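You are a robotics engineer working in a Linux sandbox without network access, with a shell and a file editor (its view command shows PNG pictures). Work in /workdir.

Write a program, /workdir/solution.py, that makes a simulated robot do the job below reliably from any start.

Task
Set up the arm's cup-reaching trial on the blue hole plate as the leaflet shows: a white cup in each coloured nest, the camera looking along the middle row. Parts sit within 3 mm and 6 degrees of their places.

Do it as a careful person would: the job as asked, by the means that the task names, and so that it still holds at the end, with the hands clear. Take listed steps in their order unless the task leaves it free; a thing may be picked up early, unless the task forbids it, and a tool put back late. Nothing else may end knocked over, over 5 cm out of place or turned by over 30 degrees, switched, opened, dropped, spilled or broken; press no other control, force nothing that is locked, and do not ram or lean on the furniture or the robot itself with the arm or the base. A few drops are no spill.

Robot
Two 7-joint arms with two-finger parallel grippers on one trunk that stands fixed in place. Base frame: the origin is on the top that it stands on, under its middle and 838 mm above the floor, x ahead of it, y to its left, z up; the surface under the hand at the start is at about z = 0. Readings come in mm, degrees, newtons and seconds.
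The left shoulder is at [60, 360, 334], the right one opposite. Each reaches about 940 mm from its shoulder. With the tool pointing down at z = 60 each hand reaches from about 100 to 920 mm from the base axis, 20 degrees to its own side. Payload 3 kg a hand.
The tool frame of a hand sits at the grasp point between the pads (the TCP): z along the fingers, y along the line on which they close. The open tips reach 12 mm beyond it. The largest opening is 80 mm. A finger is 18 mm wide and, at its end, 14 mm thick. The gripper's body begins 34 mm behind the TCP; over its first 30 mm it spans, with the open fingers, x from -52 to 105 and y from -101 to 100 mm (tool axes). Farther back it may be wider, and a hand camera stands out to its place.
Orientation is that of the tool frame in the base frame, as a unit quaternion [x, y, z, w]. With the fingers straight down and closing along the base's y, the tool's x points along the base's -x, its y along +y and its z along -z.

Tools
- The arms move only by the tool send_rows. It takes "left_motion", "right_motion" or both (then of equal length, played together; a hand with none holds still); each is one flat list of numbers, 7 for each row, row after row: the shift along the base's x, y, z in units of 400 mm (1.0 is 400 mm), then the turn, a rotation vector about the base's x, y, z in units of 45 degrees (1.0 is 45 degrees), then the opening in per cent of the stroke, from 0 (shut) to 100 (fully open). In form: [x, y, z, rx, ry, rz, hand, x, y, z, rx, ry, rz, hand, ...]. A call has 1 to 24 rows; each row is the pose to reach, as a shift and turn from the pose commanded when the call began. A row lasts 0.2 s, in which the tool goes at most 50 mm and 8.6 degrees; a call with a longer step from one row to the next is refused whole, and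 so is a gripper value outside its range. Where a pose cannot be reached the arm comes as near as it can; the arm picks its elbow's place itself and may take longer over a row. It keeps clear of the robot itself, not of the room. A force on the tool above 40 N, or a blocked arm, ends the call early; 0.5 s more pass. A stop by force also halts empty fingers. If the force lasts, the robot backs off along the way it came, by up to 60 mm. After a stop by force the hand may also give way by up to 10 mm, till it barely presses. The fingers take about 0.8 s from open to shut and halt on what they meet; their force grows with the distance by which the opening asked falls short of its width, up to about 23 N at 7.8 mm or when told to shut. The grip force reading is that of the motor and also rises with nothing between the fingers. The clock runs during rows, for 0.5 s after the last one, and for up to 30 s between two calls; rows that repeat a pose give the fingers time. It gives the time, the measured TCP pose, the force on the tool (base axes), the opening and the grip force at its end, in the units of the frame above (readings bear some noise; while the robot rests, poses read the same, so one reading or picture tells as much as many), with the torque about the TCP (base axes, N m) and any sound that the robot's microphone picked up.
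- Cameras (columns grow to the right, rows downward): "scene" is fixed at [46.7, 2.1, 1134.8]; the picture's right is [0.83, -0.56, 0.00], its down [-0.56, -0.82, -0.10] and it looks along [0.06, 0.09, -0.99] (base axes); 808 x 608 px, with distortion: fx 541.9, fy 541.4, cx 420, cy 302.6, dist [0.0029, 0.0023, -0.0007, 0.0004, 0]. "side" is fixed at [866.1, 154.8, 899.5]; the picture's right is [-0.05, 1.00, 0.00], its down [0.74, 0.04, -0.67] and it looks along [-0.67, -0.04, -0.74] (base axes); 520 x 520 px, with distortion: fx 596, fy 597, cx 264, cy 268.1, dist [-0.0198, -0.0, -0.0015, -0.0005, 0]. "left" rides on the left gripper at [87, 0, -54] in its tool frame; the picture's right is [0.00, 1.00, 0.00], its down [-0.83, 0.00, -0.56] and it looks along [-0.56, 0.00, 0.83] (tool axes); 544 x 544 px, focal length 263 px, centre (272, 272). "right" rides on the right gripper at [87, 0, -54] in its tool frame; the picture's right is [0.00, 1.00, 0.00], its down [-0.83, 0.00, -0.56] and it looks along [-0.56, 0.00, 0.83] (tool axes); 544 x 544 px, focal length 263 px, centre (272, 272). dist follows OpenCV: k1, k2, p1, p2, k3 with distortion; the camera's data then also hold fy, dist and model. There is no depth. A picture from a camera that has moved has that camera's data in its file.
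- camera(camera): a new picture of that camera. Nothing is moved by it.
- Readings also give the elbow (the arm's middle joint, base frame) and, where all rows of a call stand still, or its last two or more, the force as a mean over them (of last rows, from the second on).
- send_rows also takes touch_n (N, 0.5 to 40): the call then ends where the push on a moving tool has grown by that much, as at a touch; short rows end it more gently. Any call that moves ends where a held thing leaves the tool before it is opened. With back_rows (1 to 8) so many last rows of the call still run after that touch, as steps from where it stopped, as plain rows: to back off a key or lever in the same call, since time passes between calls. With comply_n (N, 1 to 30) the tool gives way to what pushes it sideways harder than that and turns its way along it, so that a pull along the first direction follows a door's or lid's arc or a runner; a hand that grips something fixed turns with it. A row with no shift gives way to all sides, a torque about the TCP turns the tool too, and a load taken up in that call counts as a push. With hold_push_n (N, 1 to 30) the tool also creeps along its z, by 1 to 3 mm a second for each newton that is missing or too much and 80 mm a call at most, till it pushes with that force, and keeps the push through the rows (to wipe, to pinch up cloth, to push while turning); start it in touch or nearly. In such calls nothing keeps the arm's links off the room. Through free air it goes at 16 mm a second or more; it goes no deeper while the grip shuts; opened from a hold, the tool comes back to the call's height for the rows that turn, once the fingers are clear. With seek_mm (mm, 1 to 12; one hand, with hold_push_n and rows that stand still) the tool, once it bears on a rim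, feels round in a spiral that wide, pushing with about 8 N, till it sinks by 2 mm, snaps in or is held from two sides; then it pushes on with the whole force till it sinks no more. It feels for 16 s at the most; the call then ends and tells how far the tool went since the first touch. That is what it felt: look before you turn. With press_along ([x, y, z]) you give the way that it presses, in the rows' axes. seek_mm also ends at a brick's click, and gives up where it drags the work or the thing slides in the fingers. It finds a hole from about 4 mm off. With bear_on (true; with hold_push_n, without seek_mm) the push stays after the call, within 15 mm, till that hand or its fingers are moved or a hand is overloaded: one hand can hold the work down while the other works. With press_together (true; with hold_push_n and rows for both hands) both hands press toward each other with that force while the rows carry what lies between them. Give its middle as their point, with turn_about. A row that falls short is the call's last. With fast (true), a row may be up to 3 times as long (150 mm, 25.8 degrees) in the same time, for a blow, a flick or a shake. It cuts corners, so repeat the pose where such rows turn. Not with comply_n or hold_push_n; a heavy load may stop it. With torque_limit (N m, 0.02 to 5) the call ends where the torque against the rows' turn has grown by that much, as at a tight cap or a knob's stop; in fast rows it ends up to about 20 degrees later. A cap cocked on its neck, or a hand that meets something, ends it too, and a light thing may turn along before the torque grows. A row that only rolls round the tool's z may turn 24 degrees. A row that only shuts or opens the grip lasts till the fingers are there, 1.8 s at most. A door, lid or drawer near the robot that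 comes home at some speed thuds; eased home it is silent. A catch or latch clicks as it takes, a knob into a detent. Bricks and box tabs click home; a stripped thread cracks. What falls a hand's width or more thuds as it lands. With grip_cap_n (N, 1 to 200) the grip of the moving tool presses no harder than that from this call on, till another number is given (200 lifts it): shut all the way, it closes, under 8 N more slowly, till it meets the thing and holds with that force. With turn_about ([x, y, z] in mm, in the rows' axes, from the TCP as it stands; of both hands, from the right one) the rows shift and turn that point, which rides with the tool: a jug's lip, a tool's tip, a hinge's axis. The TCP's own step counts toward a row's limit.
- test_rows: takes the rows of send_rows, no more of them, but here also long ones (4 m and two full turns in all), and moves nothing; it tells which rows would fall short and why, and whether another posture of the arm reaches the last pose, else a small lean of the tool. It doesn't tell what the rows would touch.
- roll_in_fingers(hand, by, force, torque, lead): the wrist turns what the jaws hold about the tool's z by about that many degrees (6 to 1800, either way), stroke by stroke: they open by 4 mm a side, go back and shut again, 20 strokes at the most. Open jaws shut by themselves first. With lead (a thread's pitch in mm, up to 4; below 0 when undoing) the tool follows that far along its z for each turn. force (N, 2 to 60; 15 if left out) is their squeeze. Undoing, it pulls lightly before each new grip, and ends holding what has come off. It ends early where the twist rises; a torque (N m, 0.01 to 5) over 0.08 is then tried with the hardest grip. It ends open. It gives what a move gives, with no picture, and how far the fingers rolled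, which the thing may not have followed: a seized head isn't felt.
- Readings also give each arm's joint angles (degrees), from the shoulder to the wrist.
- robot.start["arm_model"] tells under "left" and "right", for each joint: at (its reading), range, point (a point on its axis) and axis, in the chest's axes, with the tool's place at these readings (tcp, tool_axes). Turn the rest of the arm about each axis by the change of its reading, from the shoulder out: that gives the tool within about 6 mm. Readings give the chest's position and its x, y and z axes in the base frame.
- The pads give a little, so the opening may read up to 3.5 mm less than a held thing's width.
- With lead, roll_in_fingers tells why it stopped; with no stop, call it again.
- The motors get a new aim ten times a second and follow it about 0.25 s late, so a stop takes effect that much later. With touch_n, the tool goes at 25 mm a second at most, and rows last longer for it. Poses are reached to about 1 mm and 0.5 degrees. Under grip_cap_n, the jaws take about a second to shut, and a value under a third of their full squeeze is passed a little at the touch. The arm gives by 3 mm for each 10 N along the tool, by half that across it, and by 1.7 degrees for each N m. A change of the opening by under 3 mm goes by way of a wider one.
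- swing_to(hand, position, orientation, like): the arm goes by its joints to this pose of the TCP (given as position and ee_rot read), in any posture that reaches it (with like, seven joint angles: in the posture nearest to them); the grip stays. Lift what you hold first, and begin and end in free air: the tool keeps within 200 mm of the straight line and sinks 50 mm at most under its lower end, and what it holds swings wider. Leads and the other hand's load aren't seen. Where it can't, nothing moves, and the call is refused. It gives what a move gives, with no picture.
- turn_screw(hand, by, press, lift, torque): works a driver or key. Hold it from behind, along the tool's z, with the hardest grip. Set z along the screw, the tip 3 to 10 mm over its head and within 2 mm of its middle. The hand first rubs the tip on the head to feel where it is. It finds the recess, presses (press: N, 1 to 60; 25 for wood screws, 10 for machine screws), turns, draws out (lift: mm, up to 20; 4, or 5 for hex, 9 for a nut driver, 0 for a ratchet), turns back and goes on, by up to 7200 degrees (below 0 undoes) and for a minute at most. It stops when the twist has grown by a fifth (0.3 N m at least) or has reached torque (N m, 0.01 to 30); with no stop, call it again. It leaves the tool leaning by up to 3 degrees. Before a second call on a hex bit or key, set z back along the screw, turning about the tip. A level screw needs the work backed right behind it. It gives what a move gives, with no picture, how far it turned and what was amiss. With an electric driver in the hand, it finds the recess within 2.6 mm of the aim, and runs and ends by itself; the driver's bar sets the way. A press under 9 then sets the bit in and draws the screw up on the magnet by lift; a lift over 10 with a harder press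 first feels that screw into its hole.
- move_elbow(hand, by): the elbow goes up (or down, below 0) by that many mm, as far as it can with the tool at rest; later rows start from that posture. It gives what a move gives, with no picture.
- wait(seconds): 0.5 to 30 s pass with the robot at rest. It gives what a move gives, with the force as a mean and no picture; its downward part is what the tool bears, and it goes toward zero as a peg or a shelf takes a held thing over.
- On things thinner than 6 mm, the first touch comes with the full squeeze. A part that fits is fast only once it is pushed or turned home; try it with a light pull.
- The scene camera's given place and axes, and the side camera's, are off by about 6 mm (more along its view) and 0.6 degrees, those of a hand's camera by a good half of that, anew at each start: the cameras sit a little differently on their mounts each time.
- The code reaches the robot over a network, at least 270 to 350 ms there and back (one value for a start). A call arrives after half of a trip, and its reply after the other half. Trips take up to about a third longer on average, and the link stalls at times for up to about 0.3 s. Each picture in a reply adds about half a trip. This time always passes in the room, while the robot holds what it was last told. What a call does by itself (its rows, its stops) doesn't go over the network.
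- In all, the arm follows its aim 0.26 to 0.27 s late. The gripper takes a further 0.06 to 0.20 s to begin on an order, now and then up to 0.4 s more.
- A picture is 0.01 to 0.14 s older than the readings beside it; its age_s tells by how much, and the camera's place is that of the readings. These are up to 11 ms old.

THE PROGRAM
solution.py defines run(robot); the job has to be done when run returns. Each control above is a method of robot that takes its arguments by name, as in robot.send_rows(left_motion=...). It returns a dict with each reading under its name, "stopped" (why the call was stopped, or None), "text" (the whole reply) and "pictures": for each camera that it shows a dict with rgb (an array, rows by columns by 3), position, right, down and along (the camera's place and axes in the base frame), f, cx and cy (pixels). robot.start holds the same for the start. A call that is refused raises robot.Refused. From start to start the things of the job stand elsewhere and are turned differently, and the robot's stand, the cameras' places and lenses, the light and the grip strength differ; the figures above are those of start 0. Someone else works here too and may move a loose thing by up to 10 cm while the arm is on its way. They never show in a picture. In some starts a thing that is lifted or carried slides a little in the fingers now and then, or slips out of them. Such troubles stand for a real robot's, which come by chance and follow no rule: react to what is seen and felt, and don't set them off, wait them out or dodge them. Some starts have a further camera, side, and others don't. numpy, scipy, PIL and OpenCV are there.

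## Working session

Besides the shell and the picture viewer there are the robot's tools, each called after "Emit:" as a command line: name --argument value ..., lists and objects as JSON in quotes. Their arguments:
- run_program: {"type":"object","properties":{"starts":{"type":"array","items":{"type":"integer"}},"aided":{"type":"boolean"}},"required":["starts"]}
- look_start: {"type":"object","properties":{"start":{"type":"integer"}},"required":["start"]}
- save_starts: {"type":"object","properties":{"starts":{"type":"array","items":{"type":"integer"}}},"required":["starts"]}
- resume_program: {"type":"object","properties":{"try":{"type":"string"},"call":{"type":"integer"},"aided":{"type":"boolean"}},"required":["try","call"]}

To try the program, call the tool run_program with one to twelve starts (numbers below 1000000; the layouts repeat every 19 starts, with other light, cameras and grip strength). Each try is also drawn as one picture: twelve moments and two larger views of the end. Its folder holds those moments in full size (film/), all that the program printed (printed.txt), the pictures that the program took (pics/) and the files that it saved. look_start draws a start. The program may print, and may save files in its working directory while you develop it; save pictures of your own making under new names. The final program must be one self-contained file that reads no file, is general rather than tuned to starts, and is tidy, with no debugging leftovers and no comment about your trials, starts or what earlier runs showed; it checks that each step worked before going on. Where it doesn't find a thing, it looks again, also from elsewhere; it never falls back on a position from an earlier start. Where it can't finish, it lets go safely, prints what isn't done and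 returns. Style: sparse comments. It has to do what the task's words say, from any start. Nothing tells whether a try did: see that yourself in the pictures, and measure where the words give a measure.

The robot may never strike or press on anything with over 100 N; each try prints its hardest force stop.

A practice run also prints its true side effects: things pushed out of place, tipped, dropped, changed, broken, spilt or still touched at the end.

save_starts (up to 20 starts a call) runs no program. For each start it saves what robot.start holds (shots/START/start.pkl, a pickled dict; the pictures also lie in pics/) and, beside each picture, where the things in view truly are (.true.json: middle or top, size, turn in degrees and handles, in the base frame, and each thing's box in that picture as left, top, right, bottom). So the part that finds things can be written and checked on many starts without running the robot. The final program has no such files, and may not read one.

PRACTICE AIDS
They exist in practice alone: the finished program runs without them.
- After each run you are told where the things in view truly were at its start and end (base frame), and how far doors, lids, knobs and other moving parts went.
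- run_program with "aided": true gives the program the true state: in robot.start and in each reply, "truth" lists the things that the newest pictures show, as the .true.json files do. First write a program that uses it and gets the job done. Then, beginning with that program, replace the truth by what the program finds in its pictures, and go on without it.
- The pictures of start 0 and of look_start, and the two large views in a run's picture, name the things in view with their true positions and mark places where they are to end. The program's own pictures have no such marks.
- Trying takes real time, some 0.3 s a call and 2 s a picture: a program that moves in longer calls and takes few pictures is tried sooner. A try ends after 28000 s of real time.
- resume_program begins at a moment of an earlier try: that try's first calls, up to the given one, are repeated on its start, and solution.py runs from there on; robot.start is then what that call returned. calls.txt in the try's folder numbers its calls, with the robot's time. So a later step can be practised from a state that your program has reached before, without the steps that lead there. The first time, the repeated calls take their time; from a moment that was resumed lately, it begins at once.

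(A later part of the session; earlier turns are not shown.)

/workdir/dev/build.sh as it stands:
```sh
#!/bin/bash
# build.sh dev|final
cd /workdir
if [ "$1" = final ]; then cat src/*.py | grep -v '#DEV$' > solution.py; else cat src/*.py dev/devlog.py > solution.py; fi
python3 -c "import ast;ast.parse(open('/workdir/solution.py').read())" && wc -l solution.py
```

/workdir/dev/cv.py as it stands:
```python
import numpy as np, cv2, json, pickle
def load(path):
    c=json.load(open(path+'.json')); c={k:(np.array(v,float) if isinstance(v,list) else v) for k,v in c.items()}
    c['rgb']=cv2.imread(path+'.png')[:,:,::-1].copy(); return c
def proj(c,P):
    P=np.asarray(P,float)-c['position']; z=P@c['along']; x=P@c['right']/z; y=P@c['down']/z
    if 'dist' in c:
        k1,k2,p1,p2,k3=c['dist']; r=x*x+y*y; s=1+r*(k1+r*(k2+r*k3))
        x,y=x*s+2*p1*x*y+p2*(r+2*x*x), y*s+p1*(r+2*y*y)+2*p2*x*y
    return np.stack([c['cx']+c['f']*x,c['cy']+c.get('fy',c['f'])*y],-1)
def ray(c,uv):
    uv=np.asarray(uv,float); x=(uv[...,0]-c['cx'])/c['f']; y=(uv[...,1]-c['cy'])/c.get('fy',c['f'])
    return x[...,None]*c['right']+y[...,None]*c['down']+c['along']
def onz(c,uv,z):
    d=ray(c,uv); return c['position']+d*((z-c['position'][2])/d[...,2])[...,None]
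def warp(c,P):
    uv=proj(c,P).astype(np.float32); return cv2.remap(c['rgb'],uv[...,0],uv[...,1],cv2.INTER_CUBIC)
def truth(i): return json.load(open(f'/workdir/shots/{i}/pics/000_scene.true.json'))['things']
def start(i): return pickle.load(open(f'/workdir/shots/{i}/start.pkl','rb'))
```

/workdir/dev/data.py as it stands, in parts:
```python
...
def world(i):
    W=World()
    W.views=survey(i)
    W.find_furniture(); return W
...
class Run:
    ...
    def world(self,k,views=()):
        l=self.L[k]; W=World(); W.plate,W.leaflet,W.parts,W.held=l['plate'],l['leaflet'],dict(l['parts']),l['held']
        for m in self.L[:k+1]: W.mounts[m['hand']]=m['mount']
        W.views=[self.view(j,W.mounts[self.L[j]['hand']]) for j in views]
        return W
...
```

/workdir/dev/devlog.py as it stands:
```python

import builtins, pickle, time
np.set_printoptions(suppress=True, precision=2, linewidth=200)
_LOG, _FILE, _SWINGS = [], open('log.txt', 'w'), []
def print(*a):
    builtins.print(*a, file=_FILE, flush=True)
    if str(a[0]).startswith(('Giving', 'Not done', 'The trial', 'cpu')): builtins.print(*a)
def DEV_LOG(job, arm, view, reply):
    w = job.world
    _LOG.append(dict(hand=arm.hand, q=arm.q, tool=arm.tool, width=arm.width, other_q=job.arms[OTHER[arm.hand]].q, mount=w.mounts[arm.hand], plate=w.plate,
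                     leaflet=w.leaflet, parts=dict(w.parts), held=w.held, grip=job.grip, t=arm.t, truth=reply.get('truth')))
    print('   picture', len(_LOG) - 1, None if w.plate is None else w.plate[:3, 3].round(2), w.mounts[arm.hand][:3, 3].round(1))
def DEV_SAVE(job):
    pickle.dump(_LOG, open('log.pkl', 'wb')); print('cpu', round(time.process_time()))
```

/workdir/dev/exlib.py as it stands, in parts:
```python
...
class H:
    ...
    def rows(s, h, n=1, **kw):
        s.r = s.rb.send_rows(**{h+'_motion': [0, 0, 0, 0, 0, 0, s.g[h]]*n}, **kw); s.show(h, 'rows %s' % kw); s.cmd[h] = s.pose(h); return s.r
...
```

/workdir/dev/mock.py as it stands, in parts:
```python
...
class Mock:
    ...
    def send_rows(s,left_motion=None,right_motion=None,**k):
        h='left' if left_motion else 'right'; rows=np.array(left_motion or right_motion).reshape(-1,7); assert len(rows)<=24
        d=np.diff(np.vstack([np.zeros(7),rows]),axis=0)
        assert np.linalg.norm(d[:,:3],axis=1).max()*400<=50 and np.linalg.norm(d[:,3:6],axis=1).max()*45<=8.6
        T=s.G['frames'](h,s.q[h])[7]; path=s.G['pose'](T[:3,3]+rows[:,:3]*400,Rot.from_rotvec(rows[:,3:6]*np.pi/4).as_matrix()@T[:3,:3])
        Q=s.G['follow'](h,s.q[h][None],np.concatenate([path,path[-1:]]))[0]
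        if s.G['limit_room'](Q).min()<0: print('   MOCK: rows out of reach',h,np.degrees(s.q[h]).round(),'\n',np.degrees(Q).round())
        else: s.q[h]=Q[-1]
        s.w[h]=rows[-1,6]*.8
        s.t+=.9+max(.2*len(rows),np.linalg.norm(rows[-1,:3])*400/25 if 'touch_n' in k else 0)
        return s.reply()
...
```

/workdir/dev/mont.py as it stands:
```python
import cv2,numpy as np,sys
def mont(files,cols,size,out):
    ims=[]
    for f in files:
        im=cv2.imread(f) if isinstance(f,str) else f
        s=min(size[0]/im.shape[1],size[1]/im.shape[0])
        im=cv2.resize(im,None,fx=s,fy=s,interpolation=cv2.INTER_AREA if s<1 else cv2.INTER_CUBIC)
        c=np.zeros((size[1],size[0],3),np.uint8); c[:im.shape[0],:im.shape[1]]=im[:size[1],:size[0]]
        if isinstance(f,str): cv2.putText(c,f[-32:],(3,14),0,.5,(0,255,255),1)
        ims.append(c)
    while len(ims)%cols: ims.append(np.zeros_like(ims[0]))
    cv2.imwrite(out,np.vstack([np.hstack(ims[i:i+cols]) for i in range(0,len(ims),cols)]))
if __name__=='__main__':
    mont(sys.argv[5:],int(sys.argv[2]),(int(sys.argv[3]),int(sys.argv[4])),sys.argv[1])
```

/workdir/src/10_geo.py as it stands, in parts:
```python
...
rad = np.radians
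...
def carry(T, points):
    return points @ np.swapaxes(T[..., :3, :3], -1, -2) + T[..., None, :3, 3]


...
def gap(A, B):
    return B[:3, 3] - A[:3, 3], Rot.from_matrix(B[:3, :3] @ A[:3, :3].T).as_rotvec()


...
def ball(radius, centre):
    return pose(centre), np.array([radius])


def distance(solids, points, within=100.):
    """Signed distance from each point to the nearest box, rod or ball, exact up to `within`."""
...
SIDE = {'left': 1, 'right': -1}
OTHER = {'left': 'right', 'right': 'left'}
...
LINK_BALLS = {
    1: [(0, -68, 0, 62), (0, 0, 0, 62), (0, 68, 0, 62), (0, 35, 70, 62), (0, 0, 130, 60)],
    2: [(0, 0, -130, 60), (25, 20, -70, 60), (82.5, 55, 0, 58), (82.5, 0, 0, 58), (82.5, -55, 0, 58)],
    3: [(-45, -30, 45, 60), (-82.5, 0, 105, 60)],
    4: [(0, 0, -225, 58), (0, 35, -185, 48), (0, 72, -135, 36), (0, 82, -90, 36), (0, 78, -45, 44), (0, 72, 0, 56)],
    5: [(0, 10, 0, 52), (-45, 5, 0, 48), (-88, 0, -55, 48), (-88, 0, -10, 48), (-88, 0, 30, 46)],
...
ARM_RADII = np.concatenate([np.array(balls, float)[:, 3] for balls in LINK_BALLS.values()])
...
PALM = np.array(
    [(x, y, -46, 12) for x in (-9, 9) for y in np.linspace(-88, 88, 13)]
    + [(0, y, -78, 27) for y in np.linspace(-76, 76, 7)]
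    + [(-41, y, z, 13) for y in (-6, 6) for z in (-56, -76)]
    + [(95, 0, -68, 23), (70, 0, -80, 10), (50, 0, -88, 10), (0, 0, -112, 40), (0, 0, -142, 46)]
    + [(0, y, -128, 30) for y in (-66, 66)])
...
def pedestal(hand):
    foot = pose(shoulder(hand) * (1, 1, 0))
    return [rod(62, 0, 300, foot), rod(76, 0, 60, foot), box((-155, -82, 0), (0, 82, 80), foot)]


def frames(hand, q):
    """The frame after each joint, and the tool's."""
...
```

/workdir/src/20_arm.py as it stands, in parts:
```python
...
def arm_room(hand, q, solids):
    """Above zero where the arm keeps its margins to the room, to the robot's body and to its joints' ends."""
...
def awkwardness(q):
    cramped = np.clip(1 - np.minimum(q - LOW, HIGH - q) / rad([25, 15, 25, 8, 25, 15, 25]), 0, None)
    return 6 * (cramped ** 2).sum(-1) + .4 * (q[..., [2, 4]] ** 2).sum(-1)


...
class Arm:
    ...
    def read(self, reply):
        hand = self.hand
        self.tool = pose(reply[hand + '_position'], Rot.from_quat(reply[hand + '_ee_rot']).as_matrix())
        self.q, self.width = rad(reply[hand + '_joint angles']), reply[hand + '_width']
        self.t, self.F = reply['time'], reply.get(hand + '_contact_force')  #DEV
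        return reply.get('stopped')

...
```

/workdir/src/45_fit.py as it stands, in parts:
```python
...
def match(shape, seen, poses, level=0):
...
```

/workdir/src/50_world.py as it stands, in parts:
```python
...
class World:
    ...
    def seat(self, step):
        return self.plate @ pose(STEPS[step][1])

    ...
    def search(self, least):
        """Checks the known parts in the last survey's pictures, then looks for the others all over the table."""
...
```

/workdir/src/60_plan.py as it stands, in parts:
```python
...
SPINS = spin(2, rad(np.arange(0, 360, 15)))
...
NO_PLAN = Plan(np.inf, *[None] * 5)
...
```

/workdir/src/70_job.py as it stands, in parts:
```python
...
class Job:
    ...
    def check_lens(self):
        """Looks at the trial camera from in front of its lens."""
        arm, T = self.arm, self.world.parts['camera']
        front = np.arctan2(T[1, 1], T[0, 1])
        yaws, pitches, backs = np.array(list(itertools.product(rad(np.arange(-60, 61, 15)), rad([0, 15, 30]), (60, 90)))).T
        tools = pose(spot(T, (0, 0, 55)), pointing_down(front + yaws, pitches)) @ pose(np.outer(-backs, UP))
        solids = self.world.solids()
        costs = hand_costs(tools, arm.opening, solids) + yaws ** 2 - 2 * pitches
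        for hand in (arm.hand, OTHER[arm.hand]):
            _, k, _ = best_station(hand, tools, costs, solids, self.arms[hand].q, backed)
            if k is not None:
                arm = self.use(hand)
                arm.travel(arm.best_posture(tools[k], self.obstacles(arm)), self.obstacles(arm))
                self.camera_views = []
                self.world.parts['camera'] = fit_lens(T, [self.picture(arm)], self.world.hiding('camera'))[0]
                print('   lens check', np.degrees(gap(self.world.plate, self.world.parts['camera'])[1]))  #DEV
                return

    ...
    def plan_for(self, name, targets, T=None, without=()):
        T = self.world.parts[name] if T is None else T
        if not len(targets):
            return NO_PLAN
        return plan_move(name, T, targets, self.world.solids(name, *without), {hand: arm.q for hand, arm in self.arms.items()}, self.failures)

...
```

```bash
cd /workdir; cat > dev/u5.py <<'EOF'
from data import *
def cen(hand,links,mir):
    return np.concatenate([carry(links[k], np.array(b)[:, :3]*(1,-1 if mir and hand=='left' else 1,1)) for k, b in LINK_BALLS.items()], -2)
for s in (2,9):
    E=pickle.load(open(f'/workdir/runs/014_start{s}/ex.pkl','rb'))
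    for mir in (0,1):
        ok,no=[],[]
        for hand,trial,res,q,oq in E:
            if res<0: continue
            o=[ball(r,c) for r,c in zip(ARM_RADII,cen(OTHER[hand],frames(OTHER[hand],oq),mir))]+pedestal(OTHER[hand]); l=frames(hand,q)
            a=(distance(o,cen(hand,l,mir),400)-ARM_RADII).min(); p=(distance(o,carry(l[7],PALM[:,:3]),400)-PALM[:,3]).min()
            (ok if res else no).append((round(a),round(p)))
        print(s,mir,'refused',sorted(no)); print('   accepted lowest',sorted(ok)[:6],sorted(ok,key=lambda x:x[1])[:4])
ims=[]
for i in (1,7):
  S=pickle.load(open(f'/workdir/shots/{i}/start.pkl','rb'))
  from cv import proj
  for cam in ('scene',):
    c=load(f'/workdir/shots/{i}/pics/000_{cam}'); im=c['rgb'][:,:,::-1].copy()
    for h in SIDE:
        C=cen(h,frames(h,rad(S[h+'_joint angles'])),0)
        for x,r in list(zip(C,ARM_RADII))[10:18]:
            d=(x-c['position'])@c['along']; cv2.circle(im,tuple(np.int32(proj(c,x))),int(r*c['f']/d),(255,0,255),1)
    ims.append(im)
mont(ims,2,(800,600),'/workdir/dev/m1.png')
EOF
python3 dev/u5.py
```

```text
2 0 refused [(12, 55), (12, 98), (13, 42), (14, 13), (14, 64), (15, 27), (16, 22), (16, 23), (17, 32), (19, 107), (20, 77), (23, 23), (26, 70)]
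   accepted lowest [(16, 65), (18, 64), (21, 107), (23, 50), (23, 73), (24, 23)] [(66, 13), (84, 16), (33, 18), (74, 21)]
2 1 refused [(12, 55), (12, 98), (13, 42), (14, 13), (14, 64), (15, 27), (16, 22), (16, 23), (17, 32), (19, 107), (20, 77), (23, 23), (26, 70)]
   accepted lowest [(16, 65), (18, 64), (21, 107), (23, 50), (23, 73), (24, 23)] [(66, 13), (82, 16), (33, 18), (74, 21)]
9 0 refused [(13, 36), (14, 43), (23, 29), (26, 31), (49, 71), (70, 91), (78, 98), (85, 63), (85, 87), (88, 98), (90, 123), (91, 46)]
   accepted lowest [(14, 21), (14, 60), (22, 69), (23, 42), (24, 30), (24, 51)] [(90, 13), (105, 15), (49, 16), (73, 17)]
9 1 refused [(2, 63), (8, 91), (8, 98), (10, 123), (13, 36), (14, 43), (15, 98), (19, 46), (19, 71), (21, 87), (23, 29), (26, 31)]
   accepted lowest [(14, 21), (14, 60), (14, 133), (18, 100), (18, 108), (21, 73)] [(71, 13), (105, 15), (49, 16), (73, 17)]
```

View /workdir/dev/m1.png

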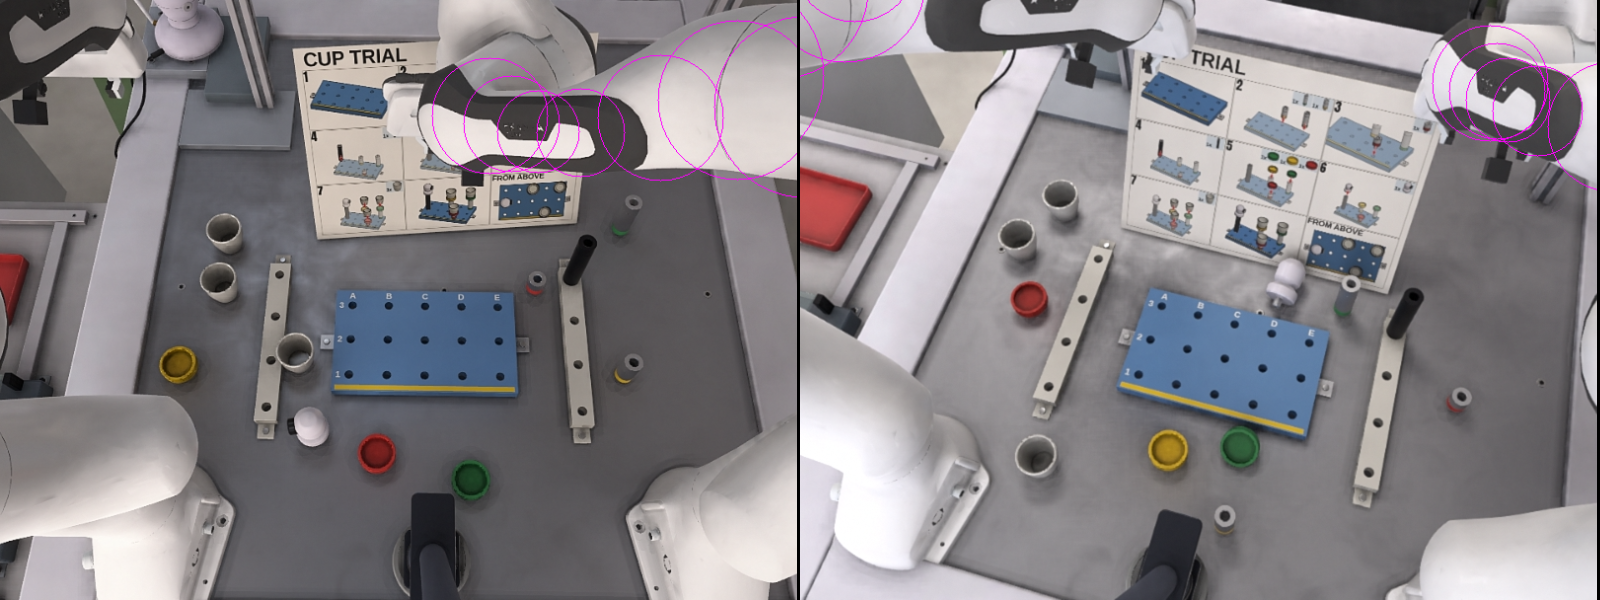

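```bash
cd /workdir; cat > dev/ed.py <<'EOF'
def sub(f,a,b,n=1):
    import glob; f=glob.glob(f'/workdir/src/{f}*.py')[0]
    s=open(f).read(); assert s.count(a)>=1,(f,a); assert n==0 or s.count(a)==1,('many',a); open(f,'w').write(s.replace(a,b))
EOF
cd dev; python3 - <<'EOF'
from ed import sub
sub('10',"""def arm_centres(links):
    return np.concatenate([carry(links[k], np.array(balls)[:, :3]) for k, balls in LINK_BALLS.items()], -2)""",
"""def arm_centres(hand, links):
    mirror = (1, -SIDE[hand], 1)
    return np.concatenate([carry(links[k], np.array(balls)[:, :3] * mirror) for k, balls in LINK_BALLS.items()], -2)""")
sub('20',"arm_centres(links)","arm_centres(hand, links)",0)
sub('20',"ARMS_APART = 18., 80.","ARMS_APART = 18., 21.")
sub('60',"PALM).min() < 20:","PALM).min() < 10:")
sub('60',"""    costs = np.where(arm_room(hand, passed, solids).min(1) > 0, costs[order] + .5 * awkwardness(passed).max(1), np.inf)
""","""    jerk = np.max([np.abs(np.diff(way, axis=1, prepend=Q[order, None])).max((1, 2)) for way in ways.values()], 0)
    costs = costs[order] + .5 * awkwardness(passed).max(1) + 20 * (jerk - rad(9)).clip(0)
    costs[(arm_room(hand, passed, solids).min(1) < 0) | (jerk > rad(16))] = np.inf
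""")
sub('70',"""        costs += [sum(2""","""        if world.held == 'camera':
            costs += np.arccos(np.clip(targets[:, :3, 1] @ world.plate[:3, 1], -1, 1))
        costs += [sum(2""")
sub('70',"""        goals = [seat[None], seat @ SPINS] if name == 'camera' else [seat @ SPINS]

        def straight(T):
            best = NO_PLAN, None
            for k, goal in enumerate(goals):
                if best[0].cost > 5:
                    plan = self.plan_for(name, goal, T)
                    best = min(best, (plan._replace(cost=plan.cost + 1.5 * k), goal), key=lambda way: way[0].cost)
            return best
""","""
        def straight(T):
            best = self.plan_for(name, seat[None], T) if name == 'camera' else NO_PLAN, seat[None]
            on_seat = np.linalg.norm(gap(seat, T)[0]) < 5
            if not best[0].hand or best[0].cost > 5 and not on_seat:
                plan = self.plan_for(name, seat @ SPINS, T)
                if plan.cost + 1.5 < best[0].cost:
                    best = plan, seat @ SPINS
            return best
""")
EOF
cd ..; export OMP_NUM_THREADS=1 OPENBLAS_NUM_THREADS=1; (timeout 570 python3 dev/sim.py 0 1 2 3 4 5 6 7 8 9 > /tmp/a.txt 2>&1 &) ; timeout 570 python3 dev/sim.py 10 11 12 13 14 15 16 17 18 > /tmp/b.txt 2>&1; sleep 20; cat /tmp/a.txt /tmp/b.txt | cut -c1-300
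```

```text
0 ok 328s cpu 56 tp:l3.2 mp:l2.3*90 mp:l6.5 sp:l1.5 mm:l1.3 rn:l2.3 yn:l2.9 gn:r3.9 cc:r2.7 cc:r1.0 c3:r1.0 c2:r1.1 c1:l1.8 []
1 ok 312s cpu 63 sp:l1.5*0 tp:l1.2 mp:l1.1 sp:l1.5 mm:l1.3 rn:l2.4 yn:r3.9 gn:r3.2 cc:r2.7 c3:r1.1 c1:r1.4 c2:r1.6 []
2 ok 281s cpu 47 tp:l1.0 mp:l0.4 sp:l1.5 mm:l1.2 rn:r2.3 yn:r2.1 gn:r2.2 cc:r1.3 c3:r2.6 c1:r1.4 c2:r1.7 []
3 ok 322s cpu 61 tp:l1.6 mp:r4.0 sp:l4.4 mm:l2.5 yn:l6.5 rn:r2.6 gn:r2.6 cc:r3.1 c1:r1.5 c3:r2.2 c2:r1.6 []
4 ok 300s cpu 44 tp:l6.0 mp:l0.8 sp:l1.2 mm:l1.3 rn:l2.8 yn:l2.0 gn:l4.8 cc:l1.7 c2:l1.5 c3:r1.7 c1:r1.7 []
5 ok 320s cpu 60 tp:l1.9 mp:l0.5 sp:l1.3 rn:l2.9*0 mm:l1.3 rn:r2.6 yn:r1.5 cc:r1.3*0 gn:r2.4 cc:r1.3 c2:r1.2 c3:r1.9 c1:r1.7 []
   MOCK: rows out of reach right [ 53. -10.   6. 163.  25.  24. -84.] 
 [[  54.   -7.    5.  163.   27.   21.  -86.]
 [-221. -156. -221.  -19. -221.  -90. -266.]
 [  56.    3.    5.  161.   39.   13.  -97.]
 [  56.    3.    5.  161.   39.   13.  -97.]]
6 ok 293s cpu 47 tp:r2.1 mp:l3.4 sp:l1.2 mm:l1.3 rn:l2.2 yn:l1.8 gn:r3.3 cc:r2.2 c3:r1.2 c1:r1.5 c2:r1.3 []
7 ok 330s cpu 55 tp:l1.2 mp:l1.2 sp:l1.4 mm:l1.3 rn:r2.6 yn:r1.4 gn:r2.7 cc:l5.8 cc:l1.7 c3:r2.7 c1:r1.7 c2:r1.7 []
8 ok 304s cpu 41 tp:l1.2 mp:l0.6 sp:l1.9 mm:l1.2 rn:r5.2 yn:l2.2 gn:l2.3 cc:l5.5 cc:l2.1 c3:l1.4 c1:l0.7 c2:l1.2 []
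10 ok 348s cpu 64 tp:l1.8*90 tp:l5.9 mp:l1.3 sp:l2.9*90 sp:r7.1 mm:r1.8 rn:r3.1 yn:r1.4 gn:l2.3 cc:l2.0 c2:l1.3 c1:l0.9 c3:r2.8 []
11 ok 339s cpu 72 tp:l0.9 mp:l0.9 sp:l1.1 yn:r3.0*0 mm:r1.4 rn:r1.5 yn:r1.7 gn:r1.5 cc:r6.0 cc:l2.6 c2:l1.7 c3:r2.6 c1:r1.7 []
12 ok 295s cpu 47 tp:l1.0 mp:r4.6 sp:l2.3 mm:l1.3 rn:l1.4 yn:r2.5 gn:r3.0 cc:r2.1 c3:r0.9 c1:r1.6 c2:r1.5 []
13 ok 314s cpu 52 tp:l2.9*90 tp:l6.1 mp:l1.0 sp:l2.2 mm:l1.4 rn:r4.4 yn:r1.4 gn:r2.2 cc:r1.8 c2:r1.9 c1:r1.5 c3:r2.2 []
14 ok 280s cpu 50 tp:l1.5 mp:l0.6 sp:l1.1 mm:l1.3 rn:l1.4 yn:r2.7 gn:r2.0 cc:r2.3 c3:r2.8 c1:r1.5 c2:r1.7 []
15 ok 314s cpu 53 tp:l0.9 mp:l4.0 sp:l1.6 mm:l1.3 rn:l1.4 yn:l2.5 gn:r2.4 cc:r8.0 cc:r1.5 c1:r1.3 c3:r1.0 c2:r2.1 []
   MOCK: rows out of reach right [ 125.   12.  -57.  143. -139.   39. -192.] 
 [[ 124.   16.  -55.  142. -140.   39. -188.]
 [-221. -156. -221.  -19. -221.  -90. -266.]
 [ 121.   26.  -49.  140. -141.   41. -179.]
 [ 121.   26.  -49.  140. -141.   41. -179.]]
   MOCK: rows out of reach right [ 125.   12.  -57.  143. -139.   39. -192.] 
 [[ 126.   11.  -57.  144. -138.   40. -193.]
 [ 128.    7.  -58.  146. -137.   42. -197.]
 [ 130.    1.  -59.  149. -136.   45. -201.]
 [ 130.   -4.  -58.  152. -134.   49. -205.]
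 [ 130.   -9.  -57.  155. -133.   52. -208.]
 [ 130.  -10.  -57.  156. -133.   53. -210.]
 [ 130.  -10.  -57.  156. -133.   53. -210.]]
16 ok 395s cpu 81 tp:l1.8*90 tp:l5.8 mp:l1.0 sp:l1.6 mm:l1.3 rn:l1.4 yn:l2.5 gn:l1.6 cc:r8.9*93 cc:r6.2 cc:l1.6 c3:r2.0 c1:r1.4 c2:r2.5 ['the hand met something as it left the camera', 'no clear way for the right arm']
17 ok 278s cpu 40 tp:l0.9 mp:l0.8 sp:l1.6 mm:l1.2 rn:l1.6 yn:l1.8 gn:l1.8 cc:l7.3 c3:r2.2 c2:r1.5 c1:r1.7 []
18 ok 302s cpu 48 tp:l1.2 mp:l3.4 sp:l1.6 yn:r3.0*0 mm:r1.5 rn:r2.2 yn:r1.8 gn:r1.5 cc:r1.9 c2:r0.9 c1:l1.8 c3:l4.8 []
```

```bash
cd /workdir; tail -2 /tmp/a.txt | cut -c1-200; python3 - <<'EOF'
s=open('dev/mock.py').read()
s=s.replace("T=s.G['frames'](h,s.q[h])[7]; path","z=np.vstack([np.zeros(7),rows]); n=len(rows); rows=np.stack([np.interp(np.arange(1,3*n+1)/3,np.arange(n+1),c) for c in z.T],1); rows[:,6]=z[-1,6]\n        T=s.G['frames'](h,s.q[h])[7]; path").replace("max(.2*len(rows)","max(.2*n").replace(",'\\n',np.degrees(Q).round())",")")
open('dev/mock.py','w').write(s)
EOF
cat > dev/s.sh <<'EOF'
#!/bin/bash
# s.sh run-folder-pattern : short account
for d in /workdir/runs/$1; do echo "== $(basename $d)"; python3 - $d <<'PY'
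import sys,re
out=[];cur=''
for l in open(sys.argv[1]+'/log.txt'):
    l=l.rstrip()
    if l.startswith('MOVE'):
        out.append(cur); m=re.match(r'MOVE (.*) (left|right) (\S+) to \[(.*?)\] (\d+) hold \[.*\] (\S+)',l); cur=f"{m[1]} {m[2][0]} {m[3]} ->{','.join(x.rstrip('.') for x in m[4].split())} p{float(m[6]):.0f}"
    elif '<--' in l: cur+=' t'+re.search(r'(-?\d\.\d+) \[',l)[1]
    elif 'in hand' in l: cur+=' h'+re.sub(r'\s+',' ',l[11:]).replace('[ ','[')
    elif 'lowered' in l: cur+=' L'+re.sub(r'\s+',' ',l[11:]).replace('[ ','[')
    elif 'lens check' in l: cur+=' lens'+l.split()[-1]
    elif 'seek' in l: cur+=' SEEK'
    elif l.startswith('found') and cur: cur+='\n    '+l
    elif not l.startswith((' ','found','again')): cur+='\n  ! '+l[:150]
print('\n'.join(x for x in out+[cur] if x))
PY
done
EOF
chmod +x dev/s.sh; dev/build.sh dev
```

```text
8 ok 304s cpu 41 tp:l1.2 mp:l0.6 sp:l1.9 mm:l1.2 rn:r5.2 yn:l2.2 gn:l2.3 cc:l5.5 cc:l2.1 c3:l1.4 c1:l0.7 c2:l1.2 []
9 ok 290s cpu 55 tp:l1.0 mp:l0.6 sp:l1.7 mm:l1.2 rn:l1.4 yn:r5.3 gn:r2.4 cc:r3.4 c2:r0.9 c1:r1.5 c3:r1.9 []
1626 solution.py
```

Emit:
run_program --starts '[0,3,4,7,9,16]' --aided true

```text
start 0: the program ran to its end; ended at 808 s after 305 calls; force stops 0; side effects: none; picture: runs/015_start0/film.png
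truly, at the start (base frame, mm): short post middle [416.0, 66.0, 22.0], turned -50.0 degrees; red cup nest middle [298.0, 400.0, 15.0], turned 6.0 degrees; white trial cup middle [138.0, 195.0, 25.0], turned 92.0 degrees; medium post middle [176.0, -25.0, 13.0], turned -91.0 degrees; yellow cup nest middle [406.0, -42.0, 14.0], turned -82.0 degrees; white trial cup middle [452.0, 385.0, 25.0], turned 59.0 degrees; tall post middle [21.0, -126.0, 47.0], turned 143.0 degrees; green cup nest middle [100.0, 11.0, 15.0], turned 111.0 degrees; white trial cup middle [437.0, 149.0, 25.0], turned -3.0 degrees; camera mast middle [415.0, -165.0, 69.0], turned -90.0 degrees; white trial camera middle [337.0, 221.0, 39.0], turned -121.0 degrees; leaflet middle [613.0, 21.0, 133.0], turned -83.0 degrees
truly, at the end (base frame, mm): short post middle [249.0, 14.0, 31.0], turned -136.0 degrees; red cup nest middle [298.0, 400.0, 15.0], turned 6.0 degrees; white trial cup middle [138.0, 195.0, 25.0], turned 92.0 degrees; medium post middle [365.0, 60.0, 39.0], turned 169.0 degrees; yellow cup nest middle [406.0, -42.0, 14.0], turned -82.0 degrees; white trial cup middle [452.0, 385.0, 25.0], turned 59.0 degrees; tall post middle [365.0, -50.0, 51.0], turned -157.0 degrees; green cup nest middle [100.0, 11.0, 15.0], turned 111.0 degrees; white trial cup middle [437.0, 149.0, 25.0], turned -3.0 degrees; camera mast middle [415.0, -165.0, 69.0], turned -90.0 degrees; white trial camera middle [337.0, 221.0, 39.0], turned -121.0 degrees
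truly, parts that move: tester lid clamp turns from 0 (shut) to 90 (open) degrees: 90 at the start, 90 to 90 on the way, 90 at the end; tester lid turns from 0 (shut) to 100 (open) degrees: -0 at the start, -0 to -0 on the way, -0 at the end
Giving up: I cannot find short post.
Not done: short post, mast, red nest, yellow nest, green nest, camera, cup, cup, cup
cpu 225

start 3: the program ran to its end; ended at 651 s after 266 calls; force stops 0; side effects: none; picture: runs/015_start3/film.png
truly, at the start (base frame, mm): short post middle [210.0, -310.0, 22.0], turned 83.0 degrees; red cup nest middle [297.0, 191.0, 15.0], turned 117.0 degrees; white trial cup middle [377.0, 353.0, 25.0], turned 75.0 degrees; medium post middle [38.0, 80.0, 35.0], turned -67.0 degrees; yellow cup nest middle [110.0, -52.0, 14.0], turned -174.0 degrees; white trial cup middle [406.0, 242.0, 25.0], turned -164.0 degrees; tall post middle [85.0, -127.0, 47.0], turned 16.0 degrees; green cup nest middle [323.0, 54.0, 14.0], turned 92.0 degrees; white trial cup middle [250.0, 346.0, 25.0], turned -132.0 degrees; camera mast middle [315.0, -215.0, 69.0], turned -90.0 degrees; white trial camera middle [52.0, 157.0, 39.0], turned 178.0 degrees; leaflet middle [473.0, -102.0, 133.0], turned -91.0 degrees; cell camera head middle [777.0, 431.0, 123.0], turned to 0.0 degrees (shut -90.0, open 90.0); cell camera lens middle [798.0, 406.0, 132.0], turned to -0.1 degrees (shut -15.0, open 60.0); cell camera middle [776.0, 451.0, 87.0], turned -90.0 degrees; camera lead middle [702.0, 521.0, 19.0]
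truly, at the end (base frame, mm): short post middle [155.0, -45.0, 26.0], turned 69.0 degrees; red cup nest middle [155.0, -45.0, 49.0], turned 57.0 degrees; white trial cup middle [264.0, -101.0, 129.0], turned 61.0 degrees; medium post middle [265.0, 10.0, 39.0], turned -111.0 degrees; yellow cup nest middle [265.0, 10.0, 74.0], turned 145.0 degrees; white trial cup middle [156.0, -44.0, 79.0], turned -59.0 degrees; tall post middle [265.0, -100.0, 51.0], turned 15.0 degrees; green cup nest middle [265.0, -100.0, 99.0], turned -49.0 degrees; white trial cup middle [266.0, 10.0, 104.0], turned -147.0 degrees; camera mast middle [210.0, 120.0, 69.0], turned 150.0 degrees; white trial camera middle [210.0, 117.0, 158.0], turned -3.0 degrees
truly, parts that move: cell camera head turns from -90 (shut) to 90 (open) degrees: 0 at the start, 0 to 0 on the way, 0 at the end; cell camera lens turns from -15 (shut) to 60 (open) degrees: -0.1 at the start, -0.1 to -0.1 on the way, -0.1 at the end; tester lid clamp turns from 0 (shut) to 90 (open) degrees: 90 at the start, 90 to 90 on the way, 90 at the end; tester lid turns from 0 (shut) to 100 (open) degrees: -0 at the start, -0 to -0 on the way, -0 at the end
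The trial is set up.
cpu 155

start 4: the program ran to its end; ended at 531 s after 219 calls; force stops 0; side effects: none; picture: runs/015_start4/film.png
truly, at the start (base frame, mm): short post middle [440.0, -54.0, 22.0], turned 106.0 degrees; red cup nest middle [208.0, -42.0, 14.0], turned -176.0 degrees; white trial cup middle [138.0, 56.0, 25.0], turned 86.0 degrees; medium post middle [426.0, -142.0, 35.0], turned 51.0 degrees; yellow cup nest middle [442.0, 91.0, 15.0], turned -104.0 degrees; white trial cup middle [137.0, 150.0, 25.0], turned 129.0 degrees; tall post middle [170.0, -145.0, 13.0], turned 2.0 degrees; green cup nest middle [366.0, 195.0, 14.0], turned 112.0 degrees; white trial cup middle [307.0, 359.0, 25.0], turned 53.0 degrees; camera mast middle [415.0, -215.0, 69.0], turned -90.0 degrees; white trial camera middle [494.0, 297.0, 39.0], turned 18.0 degrees; leaflet middle [588.0, 6.0, 133.0], turned -89.0 degrees; cell camera head middle [877.0, 431.0, 123.0], turned to 0.0 degrees (shut -90.0, open 90.0); cell camera lens middle [898.0, 406.0, 132.0], turned to -0.1 degrees (shut -15.0, open 60.0); camera lead middle [802.0, 521.0, 19.0]; cell camera middle [876.0, 452.0, 87.0], turned -90.0 degrees
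truly, at the end (base frame, mm): short post middle [255.0, -45.0, 26.0], turned 124.0 degrees; red cup nest middle [255.0, -46.0, 49.0], turned 130.0 degrees; white trial cup middle [255.0, -46.0, 79.0], turned 26.0 degrees; medium post middle [365.0, 10.0, 39.0], turned 36.0 degrees; yellow cup nest middle [365.0, 10.0, 74.0], turned -89.0 degrees; white trial cup middle [364.0, 10.0, 104.0], turned 24.0 degrees; tall post middle [365.0, -100.0, 51.0], turned 154.0 degrees; green cup nest middle [365.0, -100.0, 99.0], turned 136.0 degrees; white trial cup middle [364.0, -99.0, 129.0], turned 98.0 degrees; camera mast middle [310.0, 120.0, 69.0], turned -75.0 degrees; white trial camera middle [310.0, 117.0, 158.0], turned -3.0 degrees
truly, parts that move: cell camera head turns from -90 (shut) to 90 (open) degrees: 0 at the start, 0 to 0 on the way, 0 at the end; cell camera lens turns from -15 (shut) to 60 (open) degrees: -0.1 at the start, -0.1 to -0.1 on the way, -0.1 at the end; tester lid clamp turns from 0 (shut) to 90 (open) degrees: 90 at the start, 90 to 90 on the way, 90 at the end; tester lid turns from 0 (shut) to 100 (open) degrees: -0 at the start, -0 to -0 on the way, -0 at the end; sprung pin bed slides from 0 (shut) to 1 (open) mm: -0 at the start, -0 to -0 on the way, -0 at the end
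The trial is set up.
cpu 112

start 7: the program ran to its end; ended at 553 s after 230 calls; force stops 0; side effects: none; picture: runs/015_start7/film.png
truly, at the start (base frame, mm): short post middle [332.0, -314.0, 22.0], turned 121.0 degrees; red cup nest middle [323.0, 309.0, 15.0], turned 114.0 degrees; white trial cup middle [105.0, 208.0, 25.0], turned 47.0 degrees; medium post middle [91.0, -48.0, 35.0], turned 171.0 degrees; yellow cup nest middle [162.0, 48.0, 15.0], turned 108.0 degrees; white trial cup middle [491.0, 318.0, 25.0], turned 176.0 degrees; tall post middle [433.0, -135.0, 47.0], turned 11.0 degrees; green cup nest middle [197.0, -43.0, 14.0], turned 55.0 degrees; white trial cup middle [407.0, 355.0, 25.0], turned -20.0 degrees; camera mast middle [415.0, -215.0, 69.0], turned -90.0 degrees; white trial camera middle [445.0, -47.0, 24.0], turned 80.0 degrees; leaflet middle [577.0, 13.0, 133.0], turned -91.0 degrees; cell camera head middle [877.0, 431.0, 123.0], turned to 0.0 degrees (shut -90.0, open 90.0); cell camera lens middle [898.0, 406.0, 132.0], turned to -0.1 degrees (shut -15.0, open 60.0)
truly, at the end (base frame, mm): short post middle [255.0, -45.0, 26.0], turned 150.0 degrees; red cup nest middle [255.0, -45.0, 49.0], turned 99.0 degrees; white trial cup middle [255.0, -45.0, 79.0], turned 92.0 degrees; medium post middle [365.0, 10.0, 39.0], turned -129.0 degrees; yellow cup nest middle [365.0, 10.0, 74.0], turned 138.0 degrees; white trial cup middle [365.0, 11.0, 104.0], turned 162.0 degrees; tall post middle [365.0, -100.0, 51.0], turned 71.0 degrees; green cup nest middle [365.0, -100.0, 99.0], turned 56.0 degrees; white trial cup middle [364.0, -99.0, 129.0], turned -35.0 degrees; camera mast middle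 [310.0, 120.0, 69.0], turned -75.0 degrees; white trial camera middle [310.0, 117.0, 158.0], turned -1.0 degrees
truly, parts that move: cell camera head turns from -90 (shut) to 90 (open) degrees: 0 at the start, 0 to 0 on the way, 0 at the end; cell camera lens turns from -15 (shut) to 60 (open) degrees: -0.1 at the start, -0.1 to -0.1 on the way, -0.1 at the end; tester lid clamp turns from 0 (shut) to 90 (open) degrees: 90 at the start, 90 to 90 on the way, 90 at the end; tester lid turns from 0 (shut) to 100 (open) degrees: -0 at the start, -0 to -0 on the way, -0 at the end; sprung pin bed slides from 0 (shut) to 1 (open) mm: -0 at the start, -0 to -0 on the way, -0 at the end
The trial is set up.
cpu 121

start 9: the program ran to its end; ended at 514 s after 228 calls; force stops 0; side effects: none; picture: runs/015_start9/film.png
truly, at the start (base frame, mm): short post middle [183.0, 63.0, 22.0], turned -141.0 degrees; red cup nest middle [431.0, 81.0, 15.0], turned 148.0 degrees; white trial cup middle [169.0, 149.0, 25.0], turned -98.0 degrees; medium post middle [433.0, -9.0, 35.0], turned -139.0 degrees; yellow cup nest middle [307.0, 199.0, 14.0], turned 156.0 degrees; white trial cup middle [269.0, 347.0, 25.0], turned -66.0 degrees; tall post middle [319.0, -174.0, 47.0], turned 52.0 degrees; green cup nest middle [53.0, 149.0, 15.0], turned -92.0 degrees; white trial cup middle [480.0, 305.0, 25.0], turned 31.0 degrees; camera mast middle [415.0, -215.0, 69.0], turned -90.0 degrees; white trial camera middle [386.0, 186.0, 29.0], turned -179.0 degrees; leaflet middle [620.0, -47.0, 133.0], turned -81.0 degrees
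truly, at the end (base frame, mm): short post middle [255.0, -45.0, 26.0], turned -97.0 degrees; red cup nest middle [255.0, -45.0, 49.0], turned 148.0 degrees; white trial cup middle [257.0, -46.0, 79.0], turned -53.0 degrees; medium post middle [365.0, 10.0, 39.0], turned -95.0 degrees; yellow cup nest middle [365.0, 10.0, 74.0], turned 108.0 degrees; white trial cup middle [365.0, -99.0, 129.0], turned -125.0 degrees; tall post middle [365.0, -100.0, 51.0], turned 97.0 degrees; green cup nest middle [365.0, -100.0, 99.0], turned 163.0 degrees; white trial cup middle [367.0, 10.0, 104.0], turned 31.0 degrees; camera mast middle [310.0, 120.0, 69.0], turned -77.0 degrees; white trial camera middle [310.0, 117.0, 158.0], turned 0.0 degrees
truly, parts that move: tester lid clamp turns from 0 (shut) to 90 (open) degrees: 90 at the start, 90 to 90 on the way, 90 at the end; cell camera head turns from -90 (shut) to 90 (open) degrees: 0 at the start, 0 to 0 on the way, 0 at the end; tester lid turns from 0 (shut) to 100 (open) degrees: -0 at the start, -0 to -0 on the way, -0 at the end; sprung pin bed slides from 0 (shut) to 1 (open) mm: -0 at the start, -0 to -0 on the way, -0 at the end
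The trial is set up.
cpu 118

start 16: the program ran to its end; ended at 669 s after 254 calls; force stops 0; side effects: none; picture: runs/015_start16/film.png
truly, at the start (base frame, mm): short post middle [263.0, -139.0, 22.0], turned 125.0 degrees; red cup nest middle [175.0, -117.0, 15.0], turned -129.0 degrees; white trial cup middle [104.0, 83.0, 25.0], turned -151.0 degrees; medium post middle [448.0, -277.0, 35.0], turned -162.0 degrees; yellow cup nest middle [409.0, 174.0, 14.0], turned 92.0 degrees; white trial cup middle [84.0, 209.0, 25.0], turned -65.0 degrees; tall post middle [450.0, -66.0, 13.0], turned 87.0 degrees; green cup nest middle [500.0, 304.0, 15.0], turned -116.0 degrees; white trial cup middle [382.0, 334.0, 25.0], turned -97.0 degrees; camera mast middle [415.0, -215.0, 69.0], turned -90.0 degrees; white trial camera middle [233.0, 311.0, 23.0], turned -8.0 degrees; leaflet middle [621.0, -49.0, 133.0], turned -98.0 degrees; cell camera head middle [877.0, 431.0, 123.0], turned to 0.0 degrees (shut -90.0, open 90.0); cell camera lens middle [898.0, 405.0, 132.0], turned to -0.1 degrees (shut -15.0, open 60.0); camera lead middle [802.0, 521.0, 19.0]; cell camera middle [876.0, 451.0, 87.0], turned -90.0 degrees
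truly, at the end (base frame, mm): short post middle [255.0, -45.0, 26.0], turned 94.0 degrees; red cup nest middle [255.0, -45.0, 49.0], turned -144.0 degrees; white trial cup middle [104.0, 83.0, 25.0], turned -151.0 degrees; medium post middle [365.0, 10.0, 39.0], turned -161.0 degrees; yellow cup nest middle [365.0, 10.0, 74.0], turned 124.0 degrees; white trial cup middle [84.0, 209.0, 25.0], turned -65.0 degrees; tall post middle [365.0, -100.0, 51.0], turned 4.0 degrees; green cup nest middle [365.0, -100.0, 99.0], turned -86.0 degrees; white trial cup middle [382.0, 334.0, 25.0], turned -97.0 degrees; camera mast middle [310.0, 120.0, 69.0], turned -75.0 degrees; white trial camera middle [313.0, 122.0, 158.0], turned 120.0 degrees
truly, parts that move: cell camera head turns from -90 (shut) to 90 (open) degrees: 0 at the start, 0 to 0 on the way, 0 at the end; cell camera lens turns from -15 (shut) to 60 (open) degrees: -0.1 at the start, -0.1 to -0.1 on the way, -0.1 at the end; tester lid clamp turns from 0 (shut) to 90 (open) degrees: 90 at the start, 90 to 90 on the way, 90 at the end; tester lid turns from 0 (shut) to 100 (open) degrees: -0 at the start, -0 to -0 on the way, -0 at the end
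Giving up: I find no way to grasp the mast.
Not done: mast, camera, cup, cup, cup
cpu 217
```

```bash
cd /workdir; dev/s.sh '015_start0'; dev/s.sh 015_start16; dev/s.sh 015_start3
```

```text
== 015_start0
tall post l 3.2 ->365,-50,4 p10 t0.64 h0.4 [-0.6 -0. 1. ] [0. 0.1 0. ] L[0.3 -0.1 -0.7] t0.51
medium post l 2.3 ->230,75,31 p90 t0.59 h0.52 [0.2 0. -0. ] [0. 0.3 0. ] L[0.2 0.2 0.1] t0.6
medium post l 6.3 ->365,60,4 p40 t0.5 h0.54 [-1.2 0. -0.1] [-0. 0.8 0. ] L[-0.2 0. 0.7] t0.42
short post l 1.5 ->255,5,4 p10 t-0.01
  ! not where expected: short post
    found short post 0.36 [487.8  11.8  13.7] 90.0
short post r 4.5 ->288,-315,13 p70 t0.42 h0.4 [-0.7 0. 1.2] [0. 1.5 -0. ] L[0.1 -0. -1.9] t0.4
short post r 6.4 ->255,5,4 p60 t0.52 h0.47 [2.1 0. 10. ] [-0. 11. 0.] SEEK L[4.1 1.5 14.4] h0.45 [-1.7 0. -0.1] [0. -0.9 0. ] SEEK L[1.2 2.5 9. ] h0.34 [-7.2 0. 4.2] [-0. -0.9 -0. ] L[0.5 0.2 0.3] t0.13
  ! not where expected: short post
    found short post 0.31 [255.6   4.3  31.4] 89.0
short post l 2.8 ->288,-315,13 p90 t0.52 h0.48 [0.6 0. -0.2] [0. 2. 0.] L[-0.1 -0.1 -0.2] t0.51
short post l 6.2 ->255,5,4 p60 t0.54 h0.43 [5.9 0. 7.2] [-0. 11.9 -0. ] SEEK L[-3.2 2.3 11.5] h0.48 [-1.7 0. 0.4] [0. -0.6 0. ] SEEK L[-1.1 -1.1 7.1] h0.49 [-4. 0. 3.8] [0. -0.1 -0. ] L[0.7 0.1 1.7] t0.17
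  ! not where expected: short post
  ! REFUSED [ -17.  -77.   61.  170.   47.   71. -130.] [-31. -75.  66. 154.  48.  97. -51.]
  ! the left arm refused a move: it found no way there; nothing moved
  ! Giving up: I cannot find short post.
  ! Not done: short post, mast, red nest, yellow nest, green nest, camera, cup, cup, cup
  ! cpu 225
== 015_start16
tall post l 1.8 ->263,25,31 p90 t0.6 h0.37 [0. 0. -0.8] [0. -0.1 -0. ] L[-0.5 -0.4 1.1] t0.62
tall post l 5.8 ->365,-100,4 p40 t0.55 h0.34 [-1. -0. 1.2] [0. -1.3 -0. ] L[0.6 -0.2 0.4] t0.48
medium post l 1.0 ->365,10,4 p0 t0.57 h0.61 [-0.8 -0. 0.6] [0. -0.3 0. ] SEEK L[-1. 0.3 -0.3] t0.53
short post l 1.6 ->255,-45,4 p0 t0.53 h0.55 [-2.4 -0. 1.2] [0. -0.7 -0. ] SEEK L[-0.2 1.8 -1.5] t0.41
mast l 1.3 ->310,120,4 p0 t0.68 h0.47 [-0.7 0. 0.8] [-0. 0.8 0. ] L[-0.5 -0.3 -0.9] t0.5
red nest l 1.4 ->255,-45,34 p10 t0.61 h0.55 [-0. 0. 0.4] [0. 0.8 0. ] L[-0.1 -0.2 -0.3] t0.59
yellow nest l 2.3 ->365,10,59 p30 t0.59 h0.6 [0.1 0. 1.3] [-0. 1.8 0. ] L[-0.2 -0.5 -0.3] t0.64
green nest l 1.5 ->365,-100,84 p10 t0.57 h0.54 [-1.3 -0. 0.5] [0. 0.9 -0. ] L[0.5 -0.7 -0.6] t0.61
camera r 8.1 ->333,-375,24 p110 t0.44 h0.5 [0.2 0. -2. ] [0. 1.1 0. ] L[-0.4 -0.6 0.7] t0.48
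camera r 6.3 ->310,120,119 p70 t0.37 h0.23 [0.3 0. -2.6] [0. 1.4 0. ] L[0.3 0.6 -0.1] t0.28
  ! not where expected: camera
    found camera 0.53 [310.2 120.3 157.5] 0.0
    found mast 0.32 [310.5 119.9  83.3] 180.0
  ! Giving up: I find no way to grasp the mast.
  ! Not done: mast, camera, cup, cup, cup
  ! cpu 217
== 015_start3
tall post l 1.5 ->265,-100,4 p10 t0.63 h0.62 [-0.9 0. 1.3] [0. 0.6 0. ] L[0.6 -0.3 -1.4] t0.53
medium post r 4.1 ->265,10,4 p10 t0.43 h0.49 [-1.7 0. 1. ] [0. -1.1 0. ] L[0.2 0.2 -0.3] t0.49
short post l 4.4 ->155,-45,4 p10 t0.6 h0.57 [-0.3 0. 0.4] [0. 0.2 -0. ] SEEK L[-2. 0.6 -0.3] t0.6
mast l 2.5 ->210,120,4 p30 t0.72 h0.66 [-0.8 0. 1.2] [-0. -0. -0.] L[0.3 -0.6 -1.3] t0.7
yellow nest l 6.6 ->265,10,59 p60 t0.56 h0.49 [-1.7 -0. -0.6] [-0. -2.9 0. ] L[0.5 -0.6 0.3] t0.54
red nest r 2.6 ->155,-45,34 p10 t0.57 h0.58 [-0.8 0. 1.3] [0. 1.2 -0. ] L[0.7 0.6 -0.9] t0.57
green nest r 2.6 ->265,-100,84 p30 t0.58 h0.6 [-1.2 0. 0.4] [0. -2.5 0. ] L[-0.2 0.6 0.4] t0.54
camera r 3.0 ->210,120,119 p10 t0.42
  ! no clear way for the right arm h0.24 [-1.3 -0. -0.8] [0. -1.9 0. ] L[0.4 -0.1 0.4] t0.41 lens-0.47]
cup 1 r 1.4 ->155,-45,54 p10 t0.48 h0.44 [-0.1 0. 0.2] [-0. 1.3 0. ] L[-0.3 0.9 -0.2] t0.56
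cup 3 r 2.2 ->265,10,79 p30 t0.39 h0.47 [1. 0. -1.9] [-0. 1.7 -0. ] L[-0. 0. 1.] t0.42
cup 3 r 0.8 ->265,10,79 p0 t0.57 h0.43 [-2.1 -0. -0.2] [0. -0.9 0. ] L[-0.4 0.4 0.2] t0.53
cup 2 r 1.7 ->265,-100,104 p10 t0.04
  ! not where expected: cup 2
    found cup 2 0.51 [314.7 322.3  25. ] 0.0
cup 2 r 2.3 ->265,-100,104 p10 t0.57 h0.44 [-1.1 -0. 0.1] [-0. -0.7 0. ] L[0.2 -0.3 -0.4] t0.61
  ! The trial is set up.
  ! cpu 155
```

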